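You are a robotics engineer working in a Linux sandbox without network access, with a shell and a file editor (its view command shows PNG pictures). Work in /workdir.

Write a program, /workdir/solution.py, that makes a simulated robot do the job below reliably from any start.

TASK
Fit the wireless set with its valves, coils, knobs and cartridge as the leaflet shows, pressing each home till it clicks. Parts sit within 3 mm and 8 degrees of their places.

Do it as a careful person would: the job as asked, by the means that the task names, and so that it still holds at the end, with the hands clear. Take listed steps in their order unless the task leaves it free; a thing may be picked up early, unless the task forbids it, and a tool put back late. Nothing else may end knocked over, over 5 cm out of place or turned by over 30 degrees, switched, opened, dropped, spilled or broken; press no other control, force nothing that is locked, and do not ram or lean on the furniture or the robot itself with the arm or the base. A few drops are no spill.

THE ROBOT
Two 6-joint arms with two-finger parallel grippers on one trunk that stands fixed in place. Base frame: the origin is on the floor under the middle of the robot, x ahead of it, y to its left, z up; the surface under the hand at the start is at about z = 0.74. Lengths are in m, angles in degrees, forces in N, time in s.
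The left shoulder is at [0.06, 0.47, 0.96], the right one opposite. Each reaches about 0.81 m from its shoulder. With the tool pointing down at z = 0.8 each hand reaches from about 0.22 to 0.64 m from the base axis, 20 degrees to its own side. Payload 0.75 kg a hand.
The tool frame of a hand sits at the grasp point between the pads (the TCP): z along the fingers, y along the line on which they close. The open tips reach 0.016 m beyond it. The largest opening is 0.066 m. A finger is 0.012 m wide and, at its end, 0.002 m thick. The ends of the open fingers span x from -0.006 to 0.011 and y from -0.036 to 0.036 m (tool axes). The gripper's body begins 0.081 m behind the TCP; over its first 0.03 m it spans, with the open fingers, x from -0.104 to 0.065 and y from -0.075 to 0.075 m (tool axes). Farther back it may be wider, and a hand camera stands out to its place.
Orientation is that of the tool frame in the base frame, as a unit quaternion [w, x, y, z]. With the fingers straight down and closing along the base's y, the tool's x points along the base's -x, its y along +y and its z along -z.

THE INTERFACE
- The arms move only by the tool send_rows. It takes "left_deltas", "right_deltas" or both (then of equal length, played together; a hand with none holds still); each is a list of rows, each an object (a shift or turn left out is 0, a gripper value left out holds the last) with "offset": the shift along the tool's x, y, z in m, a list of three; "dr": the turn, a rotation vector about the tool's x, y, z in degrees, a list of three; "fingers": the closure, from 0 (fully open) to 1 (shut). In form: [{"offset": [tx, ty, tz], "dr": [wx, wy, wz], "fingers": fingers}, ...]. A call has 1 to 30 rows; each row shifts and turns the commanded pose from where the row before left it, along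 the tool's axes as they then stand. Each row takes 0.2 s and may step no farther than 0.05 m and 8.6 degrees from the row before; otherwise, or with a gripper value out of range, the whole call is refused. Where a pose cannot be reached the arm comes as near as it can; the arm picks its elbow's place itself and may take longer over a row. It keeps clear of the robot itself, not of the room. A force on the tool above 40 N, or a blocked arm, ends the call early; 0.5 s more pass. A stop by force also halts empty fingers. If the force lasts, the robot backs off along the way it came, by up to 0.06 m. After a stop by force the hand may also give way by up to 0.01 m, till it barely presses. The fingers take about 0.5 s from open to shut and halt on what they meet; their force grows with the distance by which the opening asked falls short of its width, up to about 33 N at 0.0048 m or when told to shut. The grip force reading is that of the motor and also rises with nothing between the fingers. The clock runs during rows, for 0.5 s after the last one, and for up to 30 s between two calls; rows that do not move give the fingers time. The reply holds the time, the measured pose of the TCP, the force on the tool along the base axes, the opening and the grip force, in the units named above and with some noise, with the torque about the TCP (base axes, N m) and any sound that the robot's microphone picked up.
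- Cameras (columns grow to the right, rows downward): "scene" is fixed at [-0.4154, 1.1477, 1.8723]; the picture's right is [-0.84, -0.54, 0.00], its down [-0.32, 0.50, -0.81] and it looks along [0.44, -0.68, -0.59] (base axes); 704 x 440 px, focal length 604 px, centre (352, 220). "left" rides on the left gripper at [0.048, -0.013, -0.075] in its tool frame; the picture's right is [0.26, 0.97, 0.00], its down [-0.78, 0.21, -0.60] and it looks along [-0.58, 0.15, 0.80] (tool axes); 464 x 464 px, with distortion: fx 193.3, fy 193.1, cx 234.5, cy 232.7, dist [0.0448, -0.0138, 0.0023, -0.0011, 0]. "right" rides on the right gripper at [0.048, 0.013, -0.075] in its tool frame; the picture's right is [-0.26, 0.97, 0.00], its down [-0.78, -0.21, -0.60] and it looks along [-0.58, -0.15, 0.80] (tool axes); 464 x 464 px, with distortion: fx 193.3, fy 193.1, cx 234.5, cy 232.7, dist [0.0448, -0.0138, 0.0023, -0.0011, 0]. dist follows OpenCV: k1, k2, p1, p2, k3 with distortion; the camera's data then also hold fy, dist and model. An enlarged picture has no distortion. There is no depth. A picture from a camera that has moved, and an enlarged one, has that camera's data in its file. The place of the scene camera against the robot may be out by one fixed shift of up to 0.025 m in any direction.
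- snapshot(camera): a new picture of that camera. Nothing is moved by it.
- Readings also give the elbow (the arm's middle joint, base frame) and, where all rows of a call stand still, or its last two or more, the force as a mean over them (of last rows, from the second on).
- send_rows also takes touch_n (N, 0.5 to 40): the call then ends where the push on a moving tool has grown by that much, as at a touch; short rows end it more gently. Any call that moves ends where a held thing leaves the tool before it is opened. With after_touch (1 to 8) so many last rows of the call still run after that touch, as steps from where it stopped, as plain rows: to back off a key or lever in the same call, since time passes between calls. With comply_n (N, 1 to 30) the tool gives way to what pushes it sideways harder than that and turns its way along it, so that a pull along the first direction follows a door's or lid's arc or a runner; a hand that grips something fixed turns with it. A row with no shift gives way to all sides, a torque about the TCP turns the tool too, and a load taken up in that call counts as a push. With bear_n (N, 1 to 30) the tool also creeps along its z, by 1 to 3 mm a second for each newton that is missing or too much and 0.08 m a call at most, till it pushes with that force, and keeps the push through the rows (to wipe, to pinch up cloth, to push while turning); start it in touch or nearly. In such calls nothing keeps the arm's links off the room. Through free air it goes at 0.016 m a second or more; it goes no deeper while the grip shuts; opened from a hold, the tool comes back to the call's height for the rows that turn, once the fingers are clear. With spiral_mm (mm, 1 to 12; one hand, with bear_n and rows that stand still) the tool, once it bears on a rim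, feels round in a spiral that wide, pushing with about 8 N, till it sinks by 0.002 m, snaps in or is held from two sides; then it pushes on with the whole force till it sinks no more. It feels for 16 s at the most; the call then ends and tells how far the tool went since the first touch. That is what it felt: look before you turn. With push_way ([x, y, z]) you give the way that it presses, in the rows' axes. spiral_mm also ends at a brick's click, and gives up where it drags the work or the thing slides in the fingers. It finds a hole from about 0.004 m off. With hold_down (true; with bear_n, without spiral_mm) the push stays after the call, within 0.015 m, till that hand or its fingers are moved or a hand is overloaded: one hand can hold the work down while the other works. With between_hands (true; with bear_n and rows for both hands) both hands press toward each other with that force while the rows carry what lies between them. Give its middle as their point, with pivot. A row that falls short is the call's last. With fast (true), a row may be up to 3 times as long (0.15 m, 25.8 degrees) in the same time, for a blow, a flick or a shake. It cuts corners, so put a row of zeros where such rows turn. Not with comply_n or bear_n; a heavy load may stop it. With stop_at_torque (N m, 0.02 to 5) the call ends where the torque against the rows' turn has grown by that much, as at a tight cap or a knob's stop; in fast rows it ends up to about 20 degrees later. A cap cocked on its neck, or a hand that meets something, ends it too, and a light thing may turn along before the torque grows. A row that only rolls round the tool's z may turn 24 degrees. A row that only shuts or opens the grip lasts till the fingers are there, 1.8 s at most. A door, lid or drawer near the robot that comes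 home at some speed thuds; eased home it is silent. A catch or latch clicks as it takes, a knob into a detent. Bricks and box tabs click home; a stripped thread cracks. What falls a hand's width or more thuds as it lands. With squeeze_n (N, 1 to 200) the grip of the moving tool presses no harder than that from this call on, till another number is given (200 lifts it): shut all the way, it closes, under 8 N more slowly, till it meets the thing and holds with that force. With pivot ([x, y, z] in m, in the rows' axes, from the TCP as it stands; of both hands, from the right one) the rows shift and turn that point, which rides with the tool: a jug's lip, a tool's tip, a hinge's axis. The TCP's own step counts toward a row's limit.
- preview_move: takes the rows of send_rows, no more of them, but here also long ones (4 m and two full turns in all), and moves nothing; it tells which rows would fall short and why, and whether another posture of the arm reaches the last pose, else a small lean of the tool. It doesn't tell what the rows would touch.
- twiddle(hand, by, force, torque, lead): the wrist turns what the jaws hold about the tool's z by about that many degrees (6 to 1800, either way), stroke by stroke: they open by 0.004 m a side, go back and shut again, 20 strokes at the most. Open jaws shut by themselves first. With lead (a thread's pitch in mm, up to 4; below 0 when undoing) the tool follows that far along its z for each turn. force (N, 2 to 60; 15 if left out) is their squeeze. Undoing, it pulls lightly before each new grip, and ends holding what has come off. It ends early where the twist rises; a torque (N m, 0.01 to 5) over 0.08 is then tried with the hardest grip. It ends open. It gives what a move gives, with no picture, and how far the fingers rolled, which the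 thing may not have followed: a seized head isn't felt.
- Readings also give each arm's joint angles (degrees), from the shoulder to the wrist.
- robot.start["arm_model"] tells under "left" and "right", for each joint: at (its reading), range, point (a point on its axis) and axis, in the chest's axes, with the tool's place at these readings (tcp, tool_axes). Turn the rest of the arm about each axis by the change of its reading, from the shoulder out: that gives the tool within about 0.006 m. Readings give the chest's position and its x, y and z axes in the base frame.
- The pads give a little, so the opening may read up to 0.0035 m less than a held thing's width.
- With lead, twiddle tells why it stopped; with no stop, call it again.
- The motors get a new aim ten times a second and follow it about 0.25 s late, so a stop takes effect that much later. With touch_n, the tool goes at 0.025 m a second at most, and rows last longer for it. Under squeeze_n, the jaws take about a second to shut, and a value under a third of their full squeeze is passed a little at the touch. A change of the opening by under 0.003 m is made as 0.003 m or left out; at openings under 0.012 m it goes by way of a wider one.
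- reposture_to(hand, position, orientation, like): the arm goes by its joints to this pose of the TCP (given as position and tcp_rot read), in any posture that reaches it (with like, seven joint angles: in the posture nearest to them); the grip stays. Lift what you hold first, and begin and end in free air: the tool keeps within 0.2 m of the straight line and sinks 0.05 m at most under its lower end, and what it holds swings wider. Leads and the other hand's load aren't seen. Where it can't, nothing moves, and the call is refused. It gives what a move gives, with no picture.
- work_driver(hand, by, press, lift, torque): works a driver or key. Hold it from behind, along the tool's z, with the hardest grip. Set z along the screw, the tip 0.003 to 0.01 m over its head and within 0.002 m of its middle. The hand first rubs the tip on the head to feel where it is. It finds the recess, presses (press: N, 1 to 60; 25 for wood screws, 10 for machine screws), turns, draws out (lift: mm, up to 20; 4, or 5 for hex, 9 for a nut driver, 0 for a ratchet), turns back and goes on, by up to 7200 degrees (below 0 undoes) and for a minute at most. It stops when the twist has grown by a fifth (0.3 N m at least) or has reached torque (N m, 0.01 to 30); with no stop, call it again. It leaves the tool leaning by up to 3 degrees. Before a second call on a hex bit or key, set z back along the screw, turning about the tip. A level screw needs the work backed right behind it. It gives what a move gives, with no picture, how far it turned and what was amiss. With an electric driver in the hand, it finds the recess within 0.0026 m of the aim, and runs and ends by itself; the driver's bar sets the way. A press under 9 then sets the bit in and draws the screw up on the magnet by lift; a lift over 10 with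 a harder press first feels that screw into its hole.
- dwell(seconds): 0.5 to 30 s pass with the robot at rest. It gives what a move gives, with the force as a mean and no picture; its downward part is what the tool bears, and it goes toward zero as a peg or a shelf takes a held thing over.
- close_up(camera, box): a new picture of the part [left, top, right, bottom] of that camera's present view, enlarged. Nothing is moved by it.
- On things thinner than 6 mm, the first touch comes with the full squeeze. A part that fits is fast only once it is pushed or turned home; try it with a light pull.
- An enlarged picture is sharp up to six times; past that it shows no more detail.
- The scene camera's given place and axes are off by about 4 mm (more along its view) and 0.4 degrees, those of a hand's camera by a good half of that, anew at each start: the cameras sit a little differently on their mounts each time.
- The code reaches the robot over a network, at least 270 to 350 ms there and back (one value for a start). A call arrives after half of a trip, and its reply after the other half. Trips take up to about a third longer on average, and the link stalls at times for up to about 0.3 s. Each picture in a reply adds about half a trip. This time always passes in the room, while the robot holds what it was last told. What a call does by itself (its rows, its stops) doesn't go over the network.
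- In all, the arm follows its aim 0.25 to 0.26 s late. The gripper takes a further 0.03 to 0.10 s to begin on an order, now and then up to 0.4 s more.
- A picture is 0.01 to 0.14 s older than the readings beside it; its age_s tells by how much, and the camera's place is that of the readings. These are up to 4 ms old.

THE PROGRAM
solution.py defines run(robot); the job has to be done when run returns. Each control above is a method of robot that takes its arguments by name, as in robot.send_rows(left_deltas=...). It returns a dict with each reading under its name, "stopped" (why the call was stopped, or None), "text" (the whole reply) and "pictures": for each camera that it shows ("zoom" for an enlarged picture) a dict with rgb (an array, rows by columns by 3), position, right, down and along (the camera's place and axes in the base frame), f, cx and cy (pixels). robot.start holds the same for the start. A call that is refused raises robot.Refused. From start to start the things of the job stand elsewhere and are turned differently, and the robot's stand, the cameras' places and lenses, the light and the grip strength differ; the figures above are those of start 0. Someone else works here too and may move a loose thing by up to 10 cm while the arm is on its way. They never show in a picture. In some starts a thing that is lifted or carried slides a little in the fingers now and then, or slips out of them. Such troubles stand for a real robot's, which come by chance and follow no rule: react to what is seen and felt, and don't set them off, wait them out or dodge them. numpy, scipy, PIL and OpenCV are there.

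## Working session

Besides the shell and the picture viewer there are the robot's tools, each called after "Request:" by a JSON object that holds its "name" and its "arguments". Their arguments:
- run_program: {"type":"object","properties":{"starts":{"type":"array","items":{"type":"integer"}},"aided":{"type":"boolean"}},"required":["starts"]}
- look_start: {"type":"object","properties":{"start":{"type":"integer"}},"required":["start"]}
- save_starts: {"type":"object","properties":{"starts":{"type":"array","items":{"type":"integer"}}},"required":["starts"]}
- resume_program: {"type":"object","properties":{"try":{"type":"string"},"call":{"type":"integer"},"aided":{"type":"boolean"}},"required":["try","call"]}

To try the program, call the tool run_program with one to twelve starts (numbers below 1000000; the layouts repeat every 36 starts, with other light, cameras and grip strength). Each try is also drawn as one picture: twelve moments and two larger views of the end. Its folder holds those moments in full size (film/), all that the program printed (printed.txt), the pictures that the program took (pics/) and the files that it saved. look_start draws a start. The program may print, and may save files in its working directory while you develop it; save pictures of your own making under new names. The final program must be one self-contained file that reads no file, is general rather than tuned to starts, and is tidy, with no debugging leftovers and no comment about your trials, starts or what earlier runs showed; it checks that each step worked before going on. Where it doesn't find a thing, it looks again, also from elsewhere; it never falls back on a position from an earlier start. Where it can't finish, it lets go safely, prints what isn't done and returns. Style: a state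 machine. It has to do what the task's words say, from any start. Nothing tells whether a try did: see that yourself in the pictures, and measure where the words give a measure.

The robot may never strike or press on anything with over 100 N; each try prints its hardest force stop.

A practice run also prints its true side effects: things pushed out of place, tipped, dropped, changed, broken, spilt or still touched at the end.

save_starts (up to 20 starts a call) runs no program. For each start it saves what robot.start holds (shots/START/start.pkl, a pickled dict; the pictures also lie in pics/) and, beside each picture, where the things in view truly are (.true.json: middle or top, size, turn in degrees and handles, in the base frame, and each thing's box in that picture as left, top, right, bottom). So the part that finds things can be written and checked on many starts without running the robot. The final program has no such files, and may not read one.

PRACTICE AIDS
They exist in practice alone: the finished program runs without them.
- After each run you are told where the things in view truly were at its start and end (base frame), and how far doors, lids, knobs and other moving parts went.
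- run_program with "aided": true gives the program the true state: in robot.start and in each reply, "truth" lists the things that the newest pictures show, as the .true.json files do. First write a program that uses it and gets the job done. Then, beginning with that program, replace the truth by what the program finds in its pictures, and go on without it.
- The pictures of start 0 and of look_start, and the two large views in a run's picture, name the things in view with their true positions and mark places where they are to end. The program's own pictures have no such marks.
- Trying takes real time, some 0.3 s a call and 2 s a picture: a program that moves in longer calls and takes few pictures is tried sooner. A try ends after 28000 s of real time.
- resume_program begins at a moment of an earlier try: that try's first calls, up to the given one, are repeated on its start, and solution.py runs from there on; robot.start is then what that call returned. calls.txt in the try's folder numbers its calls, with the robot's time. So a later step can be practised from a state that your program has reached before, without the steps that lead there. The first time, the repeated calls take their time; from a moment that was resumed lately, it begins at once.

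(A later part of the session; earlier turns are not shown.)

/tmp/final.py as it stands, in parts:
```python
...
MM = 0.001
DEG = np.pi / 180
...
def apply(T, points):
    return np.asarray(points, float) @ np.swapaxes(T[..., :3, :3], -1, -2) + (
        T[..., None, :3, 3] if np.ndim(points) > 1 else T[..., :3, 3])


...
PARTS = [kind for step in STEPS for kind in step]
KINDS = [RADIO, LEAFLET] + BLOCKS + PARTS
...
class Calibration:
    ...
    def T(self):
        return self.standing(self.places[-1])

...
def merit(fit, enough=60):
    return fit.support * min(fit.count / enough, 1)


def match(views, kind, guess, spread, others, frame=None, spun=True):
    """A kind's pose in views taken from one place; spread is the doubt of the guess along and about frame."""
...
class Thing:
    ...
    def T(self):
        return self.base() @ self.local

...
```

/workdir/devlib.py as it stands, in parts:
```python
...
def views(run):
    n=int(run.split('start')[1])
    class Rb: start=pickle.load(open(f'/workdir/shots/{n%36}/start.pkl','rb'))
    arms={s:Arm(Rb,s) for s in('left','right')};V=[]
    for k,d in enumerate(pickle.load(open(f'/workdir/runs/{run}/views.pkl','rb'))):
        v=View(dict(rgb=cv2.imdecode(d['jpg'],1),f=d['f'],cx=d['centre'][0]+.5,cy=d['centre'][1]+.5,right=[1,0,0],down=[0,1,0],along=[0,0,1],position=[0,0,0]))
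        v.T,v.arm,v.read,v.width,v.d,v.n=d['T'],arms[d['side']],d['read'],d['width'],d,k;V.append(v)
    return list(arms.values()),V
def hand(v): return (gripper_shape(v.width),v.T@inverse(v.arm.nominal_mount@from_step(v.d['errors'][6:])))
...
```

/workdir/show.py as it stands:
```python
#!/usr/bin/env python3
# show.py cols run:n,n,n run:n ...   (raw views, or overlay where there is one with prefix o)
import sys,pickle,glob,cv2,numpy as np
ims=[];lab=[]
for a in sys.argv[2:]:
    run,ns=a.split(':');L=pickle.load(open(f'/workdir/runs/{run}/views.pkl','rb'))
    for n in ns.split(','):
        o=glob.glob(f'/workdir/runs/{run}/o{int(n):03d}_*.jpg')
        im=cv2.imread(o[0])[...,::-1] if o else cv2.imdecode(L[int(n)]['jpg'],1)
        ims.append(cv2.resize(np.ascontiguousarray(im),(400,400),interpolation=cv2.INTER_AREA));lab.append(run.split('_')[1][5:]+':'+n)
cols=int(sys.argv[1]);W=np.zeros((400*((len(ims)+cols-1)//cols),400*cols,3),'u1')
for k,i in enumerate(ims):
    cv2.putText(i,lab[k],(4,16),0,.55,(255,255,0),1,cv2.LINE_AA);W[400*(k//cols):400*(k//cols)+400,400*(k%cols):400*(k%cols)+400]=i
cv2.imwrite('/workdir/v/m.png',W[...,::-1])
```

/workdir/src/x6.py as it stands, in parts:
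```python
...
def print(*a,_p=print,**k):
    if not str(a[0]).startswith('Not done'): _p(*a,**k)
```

```bash
cd /workdir && ./show.py cols 055_start106:62,72,298,355,356,339,613,622; ls -la v/m.png; cat src/e_find.py; cat src/c_models.py
```

```text
-rw-r--r-- 1 agent agent 2278970 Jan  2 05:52 v/m.png


# ---------------------------------------------------------------- finding things in pictures

def colour_score(view, kind, poses, hidden):
    """How well the kind's probes show their colours at these poses, and the share of each group that is in sight."""
    score, sight = 1.0, []
    for names, points in kind.probes:
        values = view.read_off(np.where(hidden, np.nan, view.likeness(names)), apply(poses, points))
        seen = np.isfinite(values).mean(-1)
        score = score * (np.nan_to_num(values).mean(-1) + 0.5 * (1 - seen))
        sight.append(seen)
    return score ** (1 / len(kind.probes)), np.array(sight)


def candidates(view, kind, hidden, area):
    """Poses within the area (x0, x1, y0, y1) at which the colours suggest such a thing on the table, best first."""
    names, points = kind.probes[0]
    rests = kind.resting(kind.headings @ kind.lying[0])
    keys = apply(rests, points.mean(0))
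    grid = np.stack(np.meshgrid(np.arange(*area[:2], kind.pitch), np.arange(*area[2:], kind.pitch), [0]), -1)[:, :, 0]
    key_colour = np.nan_to_num(view.read_off(view.likeness(names) * ~hidden, grid + keys[:, 2].mean() * UP))
    seeds = grid[ndimage.uniform_filter(key_colour, int(25 * MM / kind.pitch) | 1) > 0.18]
    seeds = seeds[::1 + len(seeds) * len(rests) // 150000]
    poses = moved(rests, seeds[:, None] - keys * (1, 1, 0)).reshape(-1, 4, 4)
    scores = [colour_score(view, kind, batch, hidden) for batch in batches(poses, 10000)]
    score = np.concatenate([score * (sight.min(0) > 0.3) for score, sight in scores])
    good = np.flatnonzero(score > kind.least)
    poses, found = poses[good[np.argsort(-score[good])]], []
    while len(poses) and len(found) <= kind.count:
        found.append(poses[0])
        poses = poses[norm(apply(poses, kind.middle) - apply(poses[0], kind.middle)) > 0.35 * kind.size]
    return found


def odd_spots(view, kind, known, hidden):
    """Rays along which the part's telling colour shows although nothing known has it there, best first."""
    expected, tell = view.render(known), kind.tell_colour
    colour, *spread = CLASSES[tell]
    alike = norm((hue(expected) - hue(colour)) / spread) < 2.2
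    layer = view.likeness(tell) * ~view.spread(alike & np.any(expected != WOOD, -1), 2)
    if kind is KNOB:
        layer = np.maximum(layer, 3 * view.likeness("marks") * ~view.spread(np.any(expected != PANEL, -1), 2))
    width = {KNOB: 16, VALVE: 5, CARTRIDGE: 3}.get(kind, 12)
    layer = cv2.GaussianBlur((layer * ~hidden).astype(np.float32), (0, 0), width)
    rows, columns = np.nonzero((layer == ndimage.maximum_filter(layer, 25)) & (layer > 0.15))
    return unit(view.rays(np.c_[columns, rows][np.argsort(-layer[rows, columns])]))


def match_any_way(view, kind, ray, floor, others):
    """The best fit of a part whose telling point is seen along this ray, however it rests on a floor of that height."""
    eye, fits = view.T[:3, 3], []
    for turned, tilt, steps in kind.falls:
        shifts, rough = box(*[np.arange(-steps, steps + 1) * 0.0257 * kind.size] * 2, (0,)), []
        for T in kind.resting(turned, floor):
            tell = apply(T, kind.tell)
            distance = (tell[2] - eye[2]) / ray[2]
            T = moved(T, eye + distance * ray - tell)
            edges = Edges(view, kind.shape, T, others, spacing=5)
            edges.thin_out(120)
            if len(edges.points) > 12:
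                blur = float(np.clip(np.round(1 * MM * view.f / distance), 1, 8))
                scores = np.average(edges.agreement(edges.pixels(moved(T, shifts)), blur), 1, edges.weights)
                rough.append((scores.max(), moved(T, shifts[scores.argmax()])))
        fits += [match([view], kind, T, (5, 5, 3 + tilt / 2, tilt, tilt, 9), others, pose(p=apply(T, kind.tell)))
                 for _, T in sorted(rough, key=lambda pair: -pair[0])[:4]]
        if max(map(merit, fits), default=0) > 0.7:
            break
    return match_anew(view, kind, max(fits, key=merit), others) if fits else None


def level_frame(kind, T):
    """Upright axes at the thing's middle, with x along its own z axis if that lies flat."""
    along = T[:3, 2] if abs(T[2, 2]) < 0.8 else T[:3, 0]
    return pose(rot(2, heading(along)), apply(T, kind.middle))


def merit(fit, enough=60):
    return fit.support * min(fit.count / enough, 1)


def match(views, kind, guess, spread, others, frame=None, spun=True):
    """A kind's pose in views taken from one place; spread is the doubt of the guess along and about frame."""
    frame, spread = level_frame(kind, guess) if frame is None else frame, np.array(spread) * np.repeat([MM, DEG], 3)
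    start = seek(views[0], kind.shape, guess, spread, others, frame)[0]
    fit = Fit(views, kind.shape, guess, spread, others, 0.3 * spread[:3].max(), frame, start)
    if spun and len(kind.spins) > 1 and fit.support_of(kind.marks)[0] < 0.6:
        outlines = [Edges(views[-1], kind.shape, fit.T @ spin, others, only=kind.marks) for spin in kind.spins]
        blur = 1.4 if kind in (KNOB, VALVE) else 3.0
        scores = [np.sum(e.agreement(e.pixels(fit.T @ spin), blur) - 0.3) if len(e.points) > 3 else 0
                  for e, spin in zip(outlines, kind.spins)]
        spin = kind.spins[np.argmax(scores - norm(to_step(kind.spins)[:, 3:]))]
        guess, fit.T = guess @ spin, fit.T @ spin
    return Fit(views, kind.shape, guess, spread, others, 0.15 * spread[:3].max(), frame, fit.T)


def match_anew(view, kind, fit, others):
    """A knob's ticks make for near misses: start again from poses round a poor fit till a good one turns up."""
    if kind is KNOB and 0.2 < merit(fit) < 0.5:
        random, frame, missed = np.random.default_rng(0), level_frame(kind, fit.T), fit.T
        for step in random.normal(size=(40, 6)) * np.repeat([3 * MM, 4 * DEG], 3):
            guess = frame @ from_step(step) @ inverse(frame) @ missed @ random.choice(kind.spins)
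            fit = max(fit, match([view], kind, guess, (4, 4, 4, 5, 5, 5), others), key=merit)
            if merit(fit) > 0.6:
                break
    return fit


def match_seated(views, kind, place, others):
    """The pose of a part that stands upright in its seat, at whatever height."""
    heights = np.arange(-1 * MM, kind.travel + 1 * MM, 0.4 * MM)
    spins = kind.spins if kind is KNOB else np.eye(4)[None]
    poses = place @ moved(spins[:, None], heights[:, None] * UP).reshape(-1, 4, 4)
    edges, best = Edges(views[-1], kind.shape, moved(place, 2 * MM * UP), others), 0
    if len(edges.points) > 3:
        best = np.average(edges.agreement(edges.pixels(poses), 1.4), 1, edges.weights).argmax()
    return Fit(views, kind.shape, poses[best], np.repeat([0.5 * MM, 3 * MM, 2 * DEG], (2, 1, 3)), others, 1.2 * MM)


# ---------------------------------------------------------------- what things look like (mm)

PANEL_Z, SOCKET_Z = 66, 78
COIL_SOCKETS = {"red coil": (-152, 45), "green coil": (-103, 45)}
VALVE_SOCKETS = [(-20, 50), (55, 50), (130, 50)]
SPINDLES = [(-105, -45), (105, -45)]
CLIPS = (0, -45)
COIL_PINS = [(0, -9), (0, 9)]
VALVE_PINS = [(x, y) for x in (-7, 7) for y in (-7, 7)]
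LEAFLET_LEAN = rot(1, -62 * DEG)


def socket_solids(at, half, pins, colour):
    x, y = at
    body = box((x - half[0], x + half[0]), (y - half[1], y + half[1]), (PANEL_Z, SOCKET_Z))
    return [(body, colour, 1)] + [(dot((x + a, y + b), 2.3, SOCKET_Z), HOLE, 1) for a, b in pins]


def set_shape():
    solids = [(box((-190, 190), (-105, 105), (0, 8)), BROWN, 0), (box((-184, 184), (-99, 99), (8, 64)), BROWN, 0),
              (box((-177.7, 177.7), (-92.7, 92.7), (PANEL_Z - 0.1, PANEL_Z)), PANEL, 0.3)]
    solids += socket_solids(COIL_SOCKETS["red coil"], (11, 19), COIL_PINS, RED)
    solids += socket_solids(COIL_SOCKETS["green coil"], (11, 19), COIL_PINS, GREEN)
    for at in VALVE_SOCKETS:
        solids += socket_solids(at, (18, 18), VALVE_PINS, IVORY)
    for x, y in SPINDLES:
        solids += [(decal([(x - 4.2, -6.9), (x + 4.2, -6.9), (x, -14.3)], PANEL_Z), IVORY, 1),
                   (lathe([(8.85, PANEL_Z), (8.85, 68.5)], (x, y)), BRASS, 0.5),
                   (lathe([(2.95, 68.5), (2.95, 81), (1.6, 84)], (x, y), 12), BRASS, 0.5)]
    clip = [box((14.6, 22.7), (-9.8, 9.8), (PANEL_Z, 69.6)), box((24.6, 26.4), (-5.6, 5.6), (PANEL_Z, 76.8)),
            box((15.8, 21.4), (6.45, 9.35), (69.6, 76.1)), box((15.8, 21.4), (-9.35, -6.45), (69.6, 76.1))]
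    return Shape(solids + [(points * (side, 1, 1) + (*CLIPS, 0), BRASS, 0.5) for points in clip for side in (-1, 1)])


def pin_solids(pins, length):
    return [(lathe([(0.5, -length), (1.8, 3 - length), (1.8, 0)], at, 10), BRASS, 1) for at in pins]


def valve_shape():
    return Shape(pin_solids(VALVE_PINS, 12) + [
        (lathe([(15, 0), (15, 21.5)], sides=32), BROWN, 1),
        (lathe([(12.5, 21.5), (18.8, 48), (19.3, 55), (14.7, 71.5)]), GLASS, 0.3),
        (lathe([(14.5, 71.5), (11.5, 81), (5, 87.5)]), STEEL, 0.1)])


def coil_shape(colour):
    ring = np.stack(np.split(lathe([(r, x) for r in (12.8, 27) for x in (-7.85, 7.85)], (0, 41.3), 24, 0), 4), 1)
    return Shape(pin_solids(COIL_PINS, 12) + [(box((-8.1, 8.1), (-16.3, 16.3), (0, 16.7)), BLACK, 1)]
                 + [(np.vstack([ring[k - 1], ring[k]]), colour, 1) for k in range(24)])


def knob_shape():
    long, short = (decal([(r, w) for r in (inner, 26.6) for w in (-0.45, 0.45)], 4.25) for inner in (21.4, 22.5))
    ticks = [(short if k % 3 else long) @ rot(2, k * 10 * DEG).T for k in range(36)]
    return Shape([(lathe([(28, 0), (28, 4.25)], sides=36), BLACK, 1), (lathe([(15.3, 4.25), (15.3, 23)]), BLACK, 1)]
                 + [(tick, IVORY, 0.4) for tick in ticks])


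def cartridge_shape():
    return Shape([(lathe([(5.37, -14.45), (5.37, 14.45)], axis=0), YELLOW, 1)]
                 + [(lathe([(5.87, 14.45 * side), (5.87, 22.8 * side)], axis=0), STEEL, 0.6) for side in (-1, 1)])


def leaflet_shape():
    pictures = [[(s, y) for s in (25.5, 101.5) for y in (-57.5, -195)],
                [(56.5, 93.5), (105, 68.5), (75, -43), (62.5, -43.5), (23, -17.5)],
                [(184, 196.5), (217, 177.5), (197.5, 106.5), (189, 105.5), (161.5, 124)]]
    stand = np.vstack([box((0, 190), (-210, 210), (0,)), on_leaflet((300,), (-210, 210))])
    return Shape([(stand, IVORY, 0.3)] + [(decal(outline, 0.1) @ LEAFLET_LEAN.T, BLACK, 1) for outline in pictures])


def on_leaflet(up, across):
    return box(up, across, (0,)) @ LEAFLET_LEAN.T


def gripper_shape(width):
    """Everything of the hand that may hide things from its camera."""
    half = width / 2 / MM
    sections = [(17, (-6.5, 6.5), 0, 2.5), (-25, (-19, 16), 3.6, 15),
                (-54, (-30, 28), 6.2, 27), (-80, (-22, 22), 9, 29)]
    fingers = [np.concatenate([box(x, (side * (half + inner), side * (half + outer)), (z,))
                               for z, x, inner, outer in sections]) for side in (-1, 1)]
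    return Shape([(points, BLACK, 0) for points in fingers + [box((-36, 24), (-77, 77), (-140, -79))]])


# ---------------------------------------------------------------- kinds of things

DOWN = np.diag([-1.0, 1.0, -1.0])


def slab(x, y, z):
    """A box as an obstacle: its pose, half sizes and corner radius."""
    low, high = np.array([x, y, z], float).T * MM
    return pose(p=(low + high) / 2), (high - low) / 2, 0.0


def drum(radius, span, at=(0, 0), axis=2):
    """A cylinder as an obstacle."""
    T = pose(np.roll(np.eye(3), axis + 1, 0), np.roll([*at, np.mean(span)], axis + 1) * MM)
    return T, np.array([0, 0, np.ptp(span) / 2]) * MM, radius * MM


def turns(axis, degrees):
    return rot(axis, np.asarray(degrees, float) * DEG)


def combined(*factors):
    """All products of one turn from each factor."""
    product = np.eye(3)[None]
    for factor in factors:
        product = (product[:, None] @ np.reshape(factor, (1, -1, 3, 3))).reshape(-1, 3, 3)
    return product


def all_round(count):
    return turns(2, np.arange(count) * 360 / count)


def tilted(degrees, headings):
    """Turns by these angles from upright, towards that many sides."""
    return combined(all_round(headings), turns(1, degrees))


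def rim(half_x, half_y, z):
    """Points along the sides of a rectangle."""
    t = np.linspace(-0.9, 0.9, 5)
    return np.vstack([box(t * half_x, (-half_y, half_y), (z,)), box((-half_x, half_x), t * half_y, (z,))])


class Kind:
    """What one kind of thing looks like and how much room it takes.

    probes are groups of points with the colours that they should show, the most telling group first;
    least is the score that they have to reach; enough is how many samples of its outline make a full match.
    lying are the turns in which it usually lies, apart from its heading; pitch is the step of the search for it.
    """

    def __init__(self, name, shape, bulk, probes, headings,
                 count=1, lying=np.eye(3), pitch=8 * MM, least=0.6, enough=60):
        self.name, self.shape, self.bulk, self.count = name, shape, bulk, count
        self.pitch, self.least, self.enough = pitch, least, enough
        self.probes = [(names, np.asarray(points, float) * MM) for names, points in probes]
        self.lying, self.headings = np.reshape(lying, (-1, 3, 3)), turns(2, headings)
        self.envelope = Shape([(shape.corners / MM, BLACK, 0)])
        self.middle, self.size = shape.middle, 2 * shape.radius
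        self.spins = np.eye(4)[None]

    def resting(self, R, floor=TABLE_Z):
        """Poses with these turns that touch the floor, with the middle over the origin."""
        lowest = (R[..., 2, :] @ self.shape.corners.T).min(-1)
        return pose(R, np.concatenate([-(R @ self.middle)[..., :2], (floor - lowest)[..., None]], -1))


class Part(Kind):
    """A kind that goes into the set.

    seats: its places (mm), entered straight down over the length travel, with the height tip of the part first.
    catch: how far aside it may land and still go in; mouth: how deep it sinks before the seat resists.
    axis: the one that has to keep its direction; push_width: the opening for pushing it home from above.
    symmetry: the turns that leave it the same; spins: those that only the solids marks tell apart.
    falls: groups of turns in which it may come to rest after a fall, with their doubt in degrees and in search steps.
    tell: the point that then gives it away, its usual height, and the colour there.
    grips: (turn of the tool, held point, its depth along the fingers, the width there, cost at the seat).
    balls: cover it while it is carried.
    handle: (point, height of the fingertips over it, their push, whether it rolls) for drawing it along the table.
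    """

    def __init__(self, *basics, seats, travel, symmetry, falls, tell, grips, balls, handle,
                 spins=np.eye(4)[None], marks=slice(0, 0), tip=0, push_width=0, catch=1.5, mouth=0, axis=2, **options):
        super().__init__(*basics, pitch=4 * MM, **options)
        self.seats, self.travel, self.catch, self.axis = pose(p=np.array(seats) * MM), travel * MM, catch * MM, axis
        self.tip, self.top, self.push_width = tip * MM * UP, self.shape.corners[:, 2].max() * UP, push_width * MM
        self.symmetry, self.spins, self.marks, self.falls = pose(symmetry), spins, marks, falls
        self.tell, self.tell_height, self.tell_colour = np.array(tell[0]) * MM, tell[1] * MM, tell[2]
        self.balls, self.handle, self.mouth = np.array(balls, float) * MM, handle, mouth * MM
        R, point, depth, width, cost = (np.array(column, float) for column in zip(*grips))
        self.grips = self.symmetry[:, None] @ pose(R, (point - R[..., 2] * depth[:, None]) * MM)
        self.widths, self.costs = width * MM, cost
        slants = np.arccos(R[np.isfinite(cost), axis, 2])
        self.slants = slants.min() - 9 * DEG, slants.max() + 7 * DEG


def leaning(lean, R=np.eye(3)):
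    return R @ rot(1, -lean * DEG) @ DOWN


def carrying(R=np.eye(3)):
    """Turns of the tool over a part that lies on its side, with the camera at either end."""
    return [leaning(lean, R) @ rot(2, half_turn) for lean in range(45, 136, 15) for half_turn in (0, np.pi)]


def block_kind(name, length, breadth, height, face, places=(), pins=()):
    """A wooden holder; face is the height of its broad top."""
    x, y = length / 2, breadth / 2
    solids = [(box((-x, x), (-y, y), (0, face)), WOOD, 0), (box((-x, x), (-y, y), (face, face + 0.03)), PINE, 1)]
    holes = [(dot((at + a, b), 2.7, face + 0.03), HOLE, 1) for at in places for a, b in pins]
    return Kind(name, Shape(solids + holes), [slab((-x, x), (-y, y), (0, height))],
                [("pale", rim(x - 6, y - 6, face)), ("table", rim(x + 10, y + 10, face))], range(0, 180, 6),
                pitch=np.clip(breadth / 9, 4, 8) * MM, least=0.45, enough=np.clip(length, 60, 150))


def coil_kind(name, colour, colour_class):
    ring, flat, held = np.array([0, 0, 41.5]), turns(1, 91), (-2, 0, 41.5)
    seating = [(leaning(lean, turns(0, swing)), held, 10, 52, ((lean - 45) / 30) ** 2 + abs(swing) / 60)
               for lean in (10, 25, 40, 50, 60, 70) for swing in range(-36, 37, 18)]
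    across_ring = [(R, held, 10, 52, np.inf) for swing in range(-36, 37, 12) for R in carrying(turns(0, swing))]
    by_wall = [(R, ring + turns(0, swing) @ (-2, 19, 0), 11, 16, np.inf)
               for swing in range(-30, 211, 15) for R in carrying(turns(0, swing))]
    by_plug = [(R, (-1, 0, 8), 10, 32, np.inf) for R in carrying()]
    by_faces = [(R, ring - 17 * R[:, 2], 6, 17, np.inf) for R in carrying(turns(2, 90))]
    return Part(
        name, coil_shape(colour),
        bulk=[drum(26.8, (-9, 9), (0, 41.5), 0), slab((-8, 8), (-16, 16), (-8, 16))],
        probes=[(colour_class, lathe([(20, 0)], (0, 41.5), 12, 0)), ("grey", box((-3,), (-10, 0, 10), (4, 10))),
                ("wood pine", lathe([(37, 0)], (0, 41.5), 10, 0)[:5])],
        headings=range(0, 360, 12), lying=flat,
        seats=[(*COIL_SOCKETS[name], SOCKET_Z)], travel=11.3, tip=-11.3, symmetry=turns(2, (0, 180)),
        spins=pose(turns(0, range(0, 360, 4)), ring * MM) @ pose(p=-ring * MM), marks=slice(0, 3),
        falls=[(combined(all_round(30), [flat, turns(0, 74.5)]), 3, 5),
               (combined(all_round(18), turns(1, (25, 58)), all_round(6), flat), 12, 5)], tell=(ring, 12, colour_class),
        grips=seating + across_ring + by_wall + by_plug + by_faces, handle=(ring * MM, 3.5 * MM, 2, False),
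        balls=[(0, y, z, 12) for y, z in ((-8, 0), (8, 0), (-14, 30), (14, 30), (-14, 52), (14, 52))])


RADIO = Kind(
    "set", set_shape(),
    bulk=[slab((-190, 190), (-105, 105), (0, 8)), slab((-184, 184), (-99, 99), (0, PANEL_Z)),
          slab((-163, -92), (26, 64), (0, SOCKET_Z))]
    + [slab((x - 18, x + 18), (y - 18, y + 18), (0, SOCKET_Z)) for x, y in VALVE_SOCKETS]
    + [drum(3, (0, 84), at) for at in SPINDLES] + [slab(x, (-55, -35), (0, 77)) for x in ((-26, -15), (15, 26))],
    probes=[("red", box((-157, -147), (33, 45, 57), (SOCKET_Z,))),
            ("green", box((-108, -98), (33, 45, 57), (SOCKET_Z,))),
            ("white", box((-30, -10, 45, 65, 120, 140), (38, 62), (SOCKET_Z,))),
            ("grey", box((-160, -65, 17, 92, 163), (-70, 5, 80), (PANEL_Z,)))],
    headings=range(0, 360, 3), pitch=6 * MM)

LEAFLET = Kind(
    "leaflet", leaflet_shape(),
    bulk=[(pose(rot(1, 28 * DEG), np.array([141, 0, 95]) * MM), np.array([80, 212, 150]) * MM, 0.0)],
    probes=[("grey brown", np.vstack([on_leaflet((35, 63, 93), (-68, -100, -150, -185)),
                                      on_leaflet((55, 66), (-25, 0, 35, 60))])),
            ("white", np.vstack([on_leaflet((15,), range(-190, 200, 40)),
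                                 on_leaflet((113,), (-180, -130, -70, -40, 90)),
                                 on_leaflet((150, 228), (120, 150, 185)), on_leaflet((35, 90), (-50, -203))])),
            ("grey brown", np.vstack([on_leaflet((188,), (120, 150, 180)), on_leaflet((160, 205), (20, 55, 85))]))],
    headings=range(-18, 19, 3))

BLOCKS = [block_kind("coil block", 150, 80, 25, 25, (-35, 35), COIL_PINS),
          block_kind("valve block", 210, 70, 25, 25, (-75, 0, 75), VALVE_PINS),
          block_kind("cartridge rest", 50, 30, 12, 7)]

CARTRIDGE = Part(
    "cartridge", cartridge_shape(),
    bulk=[drum(6, (-23, 23), axis=0)],
    probes=[("yellow", box((-10, -5, 0, 5, 10), (-1.5, 1.5), (0,))), ("grey white", box((-18, 18), (-1, 1), (1,))),
            ("wood pine", box((-18, 0, 18), (-14, 14), (0,)))],
    headings=range(0, 180, 10),
    seats=[(*CLIPS, 76)], travel=6.3, push_width=4, catch=1.1, axis=0,
    symmetry=combined(turns(2, (0, 180)), turns(0, range(0, 360, 15))),
    falls=[(np.vstack([tilted([0], 36), tilted([90], 1)]), 3, 5), (tilted([20, 50], 24), 12, 5)],
    tell=((0, 0, 0), 8, "yellow"),
    grips=[(leaning(lean), (0, 0, 0), 12.5, 11, abs(lean + 15) / 40) for lean in (-25, -15, 0, 15, 25)]
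    + [(leaning(lean), (0, 0, 0), 14, 11, np.inf) for lean in (-35, 40)]
    + [(leaning(lean), (0, 0, 0), 10, 11, np.inf) for lean in (-60, 60)],
    balls=[(x, 0, 0, 6) for x in (-18, 0, 18)], handle=(np.zeros(3), 5.5 * MM, 4, True))

KNOB = Part(
    "knob", knob_shape(), count=2,
    bulk=[drum(28, (0, 4)), drum(15.5, (0, 23))],
    probes=[("grey white", np.vstack([lathe([(r, 4)], sides=r // 2) for r in (10, 20)])),
            ("wood pine", lathe([(37, 2)], sides=14))],
    headings=[0],
    seats=[(*at, 69) for at in SPINDLES], travel=14,
    symmetry=all_round(24), spins=pose(turns(2, range(-14, 15, 2))), marks=slice(2, 38),
    falls=[(turns(2, (0, 5)), 5, 18), (np.vstack([tilted([180], 1), tilted([124], 24)]), 3, 5),
           (tilted([20], 12), 8, 18), (tilted([45, 80, 155], 12), 12, 5)],
    tell=((0, 0, 8), 10, "grey"),
    grips=[(leaning(lean), (0, 0, 14 + min(abs(lean), 20) / 9), 9, 30.5, ((lean - 10) / 35) ** 2)
           for lean in range(-20, 51, 10)]
    + [(leaning(lean), (0, 0, 17), 11, 30.5, np.inf) for lean in range(-45, 56, 10)]
    + [(leaning(side * lean), (0, 0, 2), 9, 56, np.inf) for lean in range(70, 151, 20) for side in (-1, 1)],
    balls=[(*point[:2], 4, 7) for point in lathe([(22, 0)], sides=8)], handle=(11.5 * MM * UP, 11.5 * MM, 5, False))

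VALVE = Part(
    "valve", valve_shape(), count=3,
    bulk=[drum(10, (-12, 0)), drum(15, (0, 84)), drum(19, (42, 64))],
    probes=[("brown", box((0,), (-7, 0, 7), (5, 10, 16))), ("grey white", box((0,), (-6, 6), (32, 43, 54, 65, 76))),
            ("wood pine", box((8,), (-31, 31), (5, 30, 55, 80)))],
    headings=range(0, 360, 10), lying=combined(turns(1, 86), turns(2, (0, 30, 60))),
    seats=[(*at, SOCKET_Z) for at in VALVE_SOCKETS], travel=11.3, tip=-11.3, push_width=8, catch=1.8, mouth=2.1,
    symmetry=all_round(4), spins=pose(turns(2, range(-48, 45, 6))), marks=slice(0, 4),
    falls=[(np.vstack([tilted([0], 1), tilted([86], 36)]), 3, 5), (tilted([35, 62, 110], 24), 12, 5)],
    tell=((0, 0, 11), 17, "brown"),
    grips=[(leaning(lean, turns(2, spin)), (0, 0, 53), 6, 38, ((lean - 50) / 22) ** 2)
           for lean in (40, 50, 60, 70) for spin in range(0, 90, 10)]
    + [(R, (0, 0, z), 8, width, np.inf) for z, width in ((53, 38), (12, 30), (32, 31))
       for spin in range(0, 90, 15) for R in carrying(turns(2, spin))],
    balls=[(0, 0, -3, 11), (0, 0, 12, 16), (0, 0, 50, 19), (0, 0, 73, 15)], handle=(53 * MM * UP, 19 * MM, 3, True))

STEPS = [[CARTRIDGE], [KNOB], [coil_kind("red coil", RED, "red"), coil_kind("green coil", GREEN, "green")], [VALVE]]
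PARTS = [kind for step in STEPS for kind in step]
KINDS = [RADIO, LEAFLET] + BLOCKS + PARTSTraceback (most recent call last):
  File "/workdir/./show.py", line 11, in <module>
    cols=int(sys.argv[1]);W=np.zeros((400*((len(ims)+cols-1)//cols),400*cols,3),'u1')
ValueError: invalid literal for int() with base 10: 'cols'
```

View /workdir/v/m.png

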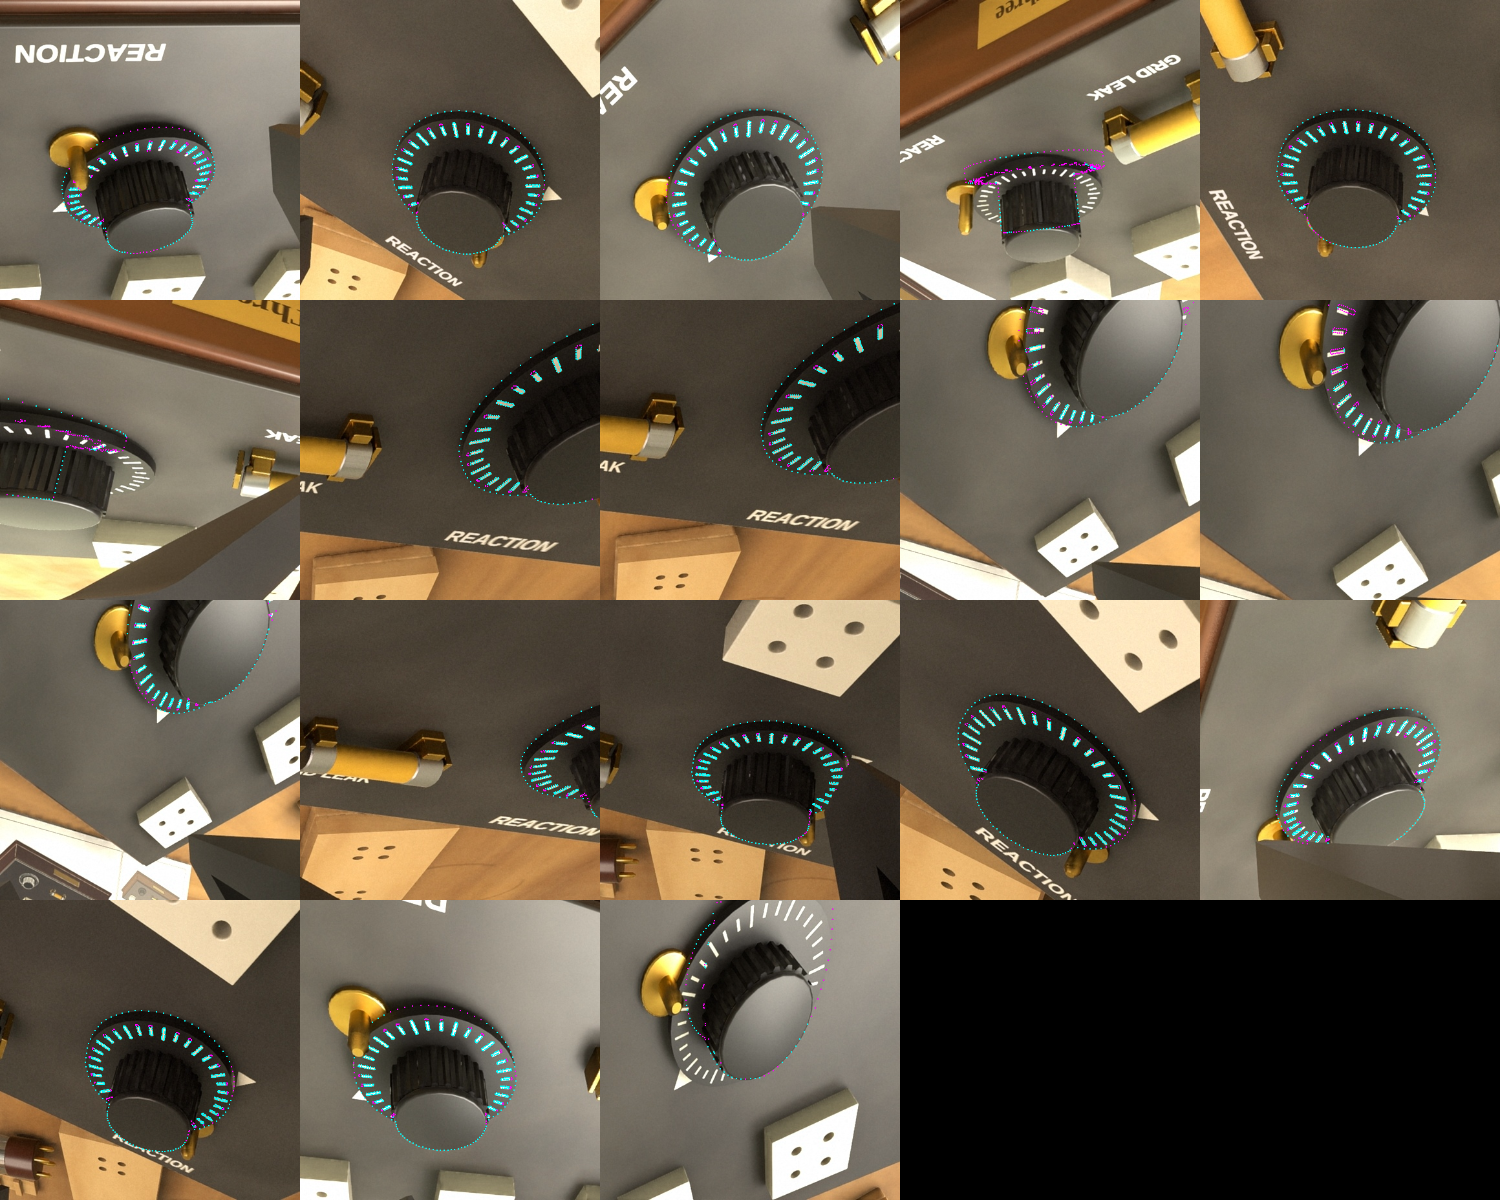

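```bash
cd /workdir && ./show.py 4 055_start106:62,72,298,355,356,339,613,622; ls -la v/m.png; cat devlib.py; cat straytest.py
```

```text
-rw-r--r-- 1 agent agent 1410019 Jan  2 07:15 v/m.png
import sys,pickle,glob,json
sys.path.insert(0,'/workdir/src')
import numpy as np
np.set_printoptions(precision=3,suppress=True,linewidth=170)
for _f in sorted(glob.glob('/workdir/src/[a-h]_*.py')): exec(compile(open(_f).read(),_f,'exec'))
def draw(view,shape,T,others=(),scale=2,im=None):
    if im is None: im=cv2.resize(view.rgb,None,fx=scale,fy=scale,interpolation=cv2.INTER_CUBIC)
    e=Edges(view,shape,T,others)
    if len(e.points)<2: return im
    at,sure=e.search(T,2.5);p=e.pixels(T)
    for a,b,s in zip(p,at,sure):
        ok=s>.3 and np.linalg.norm(a-b)<1.5
        x,y=((a+.5)*scale).astype(int)
        im[max(y-1,0):y+1,max(x-1,0):x+1]=(0,255,255) if ok else (255,0,255)
    return im
def tile(ims,cols,out='/workdir/v/m.png',labels=None):
    h=max(i.shape[0] for i in ims);w=max(i.shape[1] for i in ims);W=np.zeros((h*((len(ims)+cols-1)//cols),w*cols,3),'u1')
    for k,i in enumerate(ims):
        i=np.ascontiguousarray(i)
        if labels: cv2.putText(i,str(labels[k]),(4,16),0,.5,(255,255,0),1,cv2.LINE_AA)
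        W[h*(k//cols):h*(k//cols)+i.shape[0],w*(k%cols):w*(k%cols)+i.shape[1]]=i
    cv2.imwrite(out,W[...,::-1])
def log(run): return pickle.load(open(f'/workdir/runs/{run}/log.pkl','rb'))
def tool_pose(r,s): return pose(Rotation.from_quat(np.roll(r[s+'_tcp_rot'],-1)).as_matrix(),r[s+'_position'])
def truth(n):
    th=[]
    for f in sorted(glob.glob(f'/workdir/shots/{n%36}/pics/*.true.json')):
        for t in json.load(open(f))['things']:
            if not any(t['name']==u['name'] and np.allclose(t['centre'],u['centre'],atol=.003) for u in th): th.append(t)
    return th
def views(run):
    n=int(run.split('start')[1])
    class Rb: start=pickle.load(open(f'/workdir/shots/{n%36}/start.pkl','rb'))
    arms={s:Arm(Rb,s) for s in('left','right')};V=[]
    for k,d in enumerate(pickle.load(open(f'/workdir/runs/{run}/views.pkl','rb'))):
        v=View(dict(rgb=cv2.imdecode(d['jpg'],1),f=d['f'],cx=d['centre'][0]+.5,cy=d['centre'][1]+.5,right=[1,0,0],down=[0,1,0],along=[0,0,1],position=[0,0,0]))
        v.T,v.arm,v.read,v.width,v.d,v.n=d['T'],arms[d['side']],d['read'],d['width'],d,k;V.append(v)
    return list(arms.values()),V
def hand(v): return (gripper_shape(v.width),v.T@inverse(v.arm.nominal_mount@from_step(v.d['errors'][6:])))
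def replay(run,k):
    D=pickle.load(open(f'/workdir/runs/{run}/plans.pkl','rb'))[k];n=int(run.split('start')[1]);KN={k.name:k for k in KINDS}
    class Rb: start=pickle.load(open(f'/workdir/shots/{n%36}/start.pkl','rb'))
    arms=[Arm(Rb,s) for s in('left','right')];sc=Scene(arms);sc.bounds=D['bounds'];sc.calibration.places=[D['place']]
    for a,(e,r,m) in zip(arms,D['arms']): a.errors,a.read,a.mishaps=e,r,m
    for name,T,s in D['things']:
        t=Thing(KN[name]);t.fix(lambda:np.eye(4),T);sc.things.append(t)
        if s is not None: t.seat=sc.seats[s];t.seat.thing=t
    for s,h in zip(sc.seats,D['home']): s.clicked=h
    return arms,sc,Planner(sc,arms,[sc.things[i] for i in D['pick']],[sc.seats[i] for i in D['seats']])
def shift(x=0.0,y=0.0,z=0.0): return pose(p=(x,y,z))
View.project=lambda self,points: self.pixels(apply(inverse(self.T), points))
from devlib import *
import re,time
np.set_printoptions(precision=1,suppress=True,linewidth=170)
run='053_start70';arms,V=views(run);true=np.array([539,-46,819])*MM
P=pickle.load(open(f'runs/{run}/plans.pkl','rb'));radio=Calibration.standing(P[-1]['place']);ims=[]
for l in open(f'runs/{run}/trace.txt'):
    if l.startswith('  stray') and 'knob' in l:
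        n=int(l.split()[1]);p=np.array(l.split('[')[1].split(']')[0].split(),float)*MM
        if norm((p-true)[:2])<0.04:
            v=V[n];others=[hand(v),(RADIO.shape,radio)];t=time.time()
            f=match_any_way(v,KNOB,unit(p-v.T[:3,3]),p[2]-KNOB.tell_height,others)
            if f: print(n,(p-true)/MM,(apply(f.T,KNOB.middle)-true)/MM,'tilt %.0f merit %.2f  %.1fs'%(np.arccos(f.T[2,2])/DEG,merit(f),time.time()-t));ims.append(cv2.resize(draw(v,KNOB.shape,f.T,others,1),(300,300)))
tile(ims[:20],5)
```

View /workdir/v/m.png

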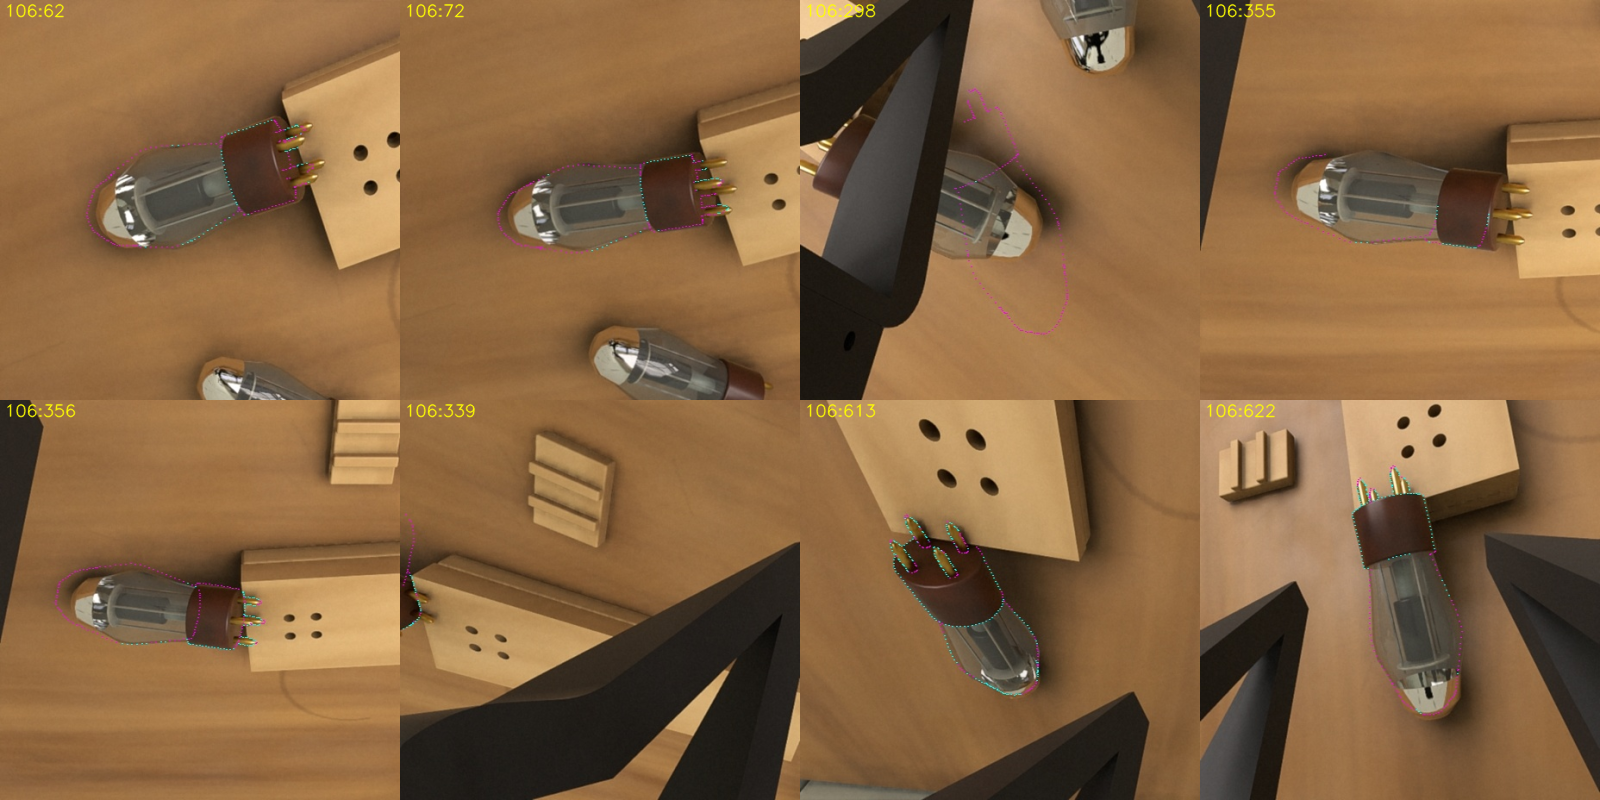

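```bash
cd /workdir && cat > proptest.py <<'E'
from devlib import *
import time
np.set_printoptions(precision=1,suppress=True,linewidth=170)
KN={k.name:k for k in KINDS}
for run in sys.argv[1:]:
    arms,V=views(run)
    for v in V:
        d=v.d
        if d.get('kind') in [k.name for k in PARTS] and 0.08<d['merit']<0.6:
            kind=KN[d['kind']];others=[hand(v)]+[(KN[n].shape,T) for n,T in d['bodies']]
            t=time.time();f=match([v],kind,d['fit'],(9,9,10,20,20,10),others);g=match([v],kind,f.T,(9,9,10,20,20,10),others)
            print(run,v.n,kind.name,apply(d['fit'],kind.middle)/MM,'%.2f -> %.2f -> %.2f'%(d['merit'],merit(f),merit(g)),apply(g.T,kind.middle)/MM,'tilt %.0f  %.1fs'%(np.arccos(g.T[2,2])/DEG,time.time()-t))
E
python3 proptest.py 055_start106 055_start77 055_start78 055_start79
```

```text
055_start106 11 valve [312.9 285.4 758.5] 0.11 -> 0.12 -> 0.13 [311.  288.3 758.3] tilt 86  0.4s
055_start106 45 valve [ 425.  -268.   758.1] 0.43 -> 0.66 -> 0.66 [ 426.8 -268.4  753.1] tilt 88  0.3s
055_start106 62 valve [ 523.5 -441.9  759. ] 0.41 -> 0.67 -> 0.67 [ 522.6 -437.4  764.3] tilt 105  0.4s
055_start106 72 valve [ 527.4 -443.6  759.7] 0.41 -> 0.69 -> 0.71 [ 523.8 -438.1  765. ] tilt 105  0.4s
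055_start106 88 valve [ 430.8 -265.8  754.5] 0.44 -> 0.46 -> 0.48 [ 427.3 -268.1  757.4] tilt 86  0.4s
055_start106 89 valve [ 420.5 -271.2  763. ] 0.14 -> 0.42 -> 0.54 [ 424.9 -270.5  759.2] tilt 86  0.4s
055_start106 137 knob [331.9 274.1 753.3] 0.58 -> 0.52 -> 0.57 [331.9 274.1 753.2] tilt 0  0.6s
055_start106 138 knob [331.9 274.2 753.3] 0.58 -> 0.52 -> 0.51 [331.9 274.2 753.3] tilt 0  0.7s
055_start106 140 green coil [306.3 370.5 751.6] 0.57 -> 0.56 -> 0.55 [305.7 370.7 751.4] tilt 91  1.2s
055_start106 142 knob [331.6 274.5 753.3] 0.57 -> 0.52 -> 0.52 [331.6 274.5 753.2] tilt 0  0.6s
055_start106 143 knob [332.3 273.8 753.2] 0.54 -> 0.55 -> 0.55 [332.3 273.7 753.2] tilt 0  0.6s
055_start106 355 valve [ 535.8 -446.7  757. ] 0.17 -> 0.16 -> 0.20 [ 535.8 -443.8  756.1] tilt 88  0.5s
055_start106 407 valve [ 531.  -443.6  759. ] 0.43 -> 0.65 -> 0.65 [ 526.6 -438.9  765.8] tilt 104  0.4s
055_start106 430 valve [ 533.3 -437.1  758.4] 0.20 -> 0.29 -> 0.32 [ 531.8 -437.7  759. ] tilt 91  0.3s
055_start106 542 valve [ 527.4 -471.7  756.9] 0.17 -> 0.43 -> 0.44 [ 521.1 -466.   747.1] tilt 111  0.4s
055_start106 561 valve [ 524.3 -464.7  756.6] 0.13 -> 0.20 -> 0.19 [ 526.2 -460.1  757.4] tilt 91  0.5s
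055_start106 580 valve [ 236.7 -481.9  760.1] 0.11 -> 0.04 -> 0.05 [ 237.3 -486.9  757. ] tilt 85  0.5s
055_start106 612 valve [ 521.  -452.4  759.9] 0.36 -> 0.71 -> 0.70 [ 524.1 -441.9  765.1] tilt 104  0.4s
055_start106 621 valve [ 521.6 -436.2  758.6] 0.32 -> 0.63 -> 0.66 [ 525.1 -440.1  763.6] tilt 105  0.4s
055_start77 22 red coil [385.9 340.4 748.5] 0.58 -> 0.75 -> 0.73 [385.4 340.5 746.5] tilt 88  0.3s
055_start77 319 valve [ 403.6 -532.1  756.8] 0.48 -> 0.47 -> 0.55 [ 403.4 -529.7  759.2] tilt 84  0.4s
055_start77 320 valve [ 417.1 -590.4  754.5] 0.09 -> 0.13 -> 0.12 [ 417.7 -585.8  755.5] tilt 85  0.5s
055_start78 68 valve [ 424.4 -255.1  759.4] 0.11 -> 0.11 -> 0.11 [ 424.4 -255.3  760.1] tilt 92  0.4s
055_start78 76 valve [ 316.6 -384.1  756.8] 0.54 -> 0.71 -> 0.71 [ 317.3 -383.6  753.5] tilt 89  0.3s
055_start78 77 valve [ 403.5 -283.6  757.9] 0.50 -> 0.45 -> 0.47 [ 403.6 -283.5  757.5] tilt 85  0.4s
055_start79 7 cartridge [540.2 224.6 745.5] 0.13 -> 0.11 -> 0.11 [540.2 224.6 745.5] tilt 1  0.2s
055_start79 72 valve [ 606.4 -289.3  756.2] 0.57 -> 0.57 -> 0.60 [ 606.5 -289.2  755.8] tilt 85  0.5s
055_start79 82 valve [ 312.2 -337.9  758. ] 0.46 -> 0.68 -> 0.68 [ 312.8 -338.4  757.3] tilt 88  0.3s
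055_start79 151 knob [277.7 198.3 750.8] 0.57 -> 0.51 -> 0.51 [277.7 198.4 750.7] tilt 0  0.6s
055_start79 287 valve [ 365.5 -477.   754.9] 0.51 -> 0.52 -> 0.56 [ 370.  -476.3  756.1] tilt 88  0.3s
```

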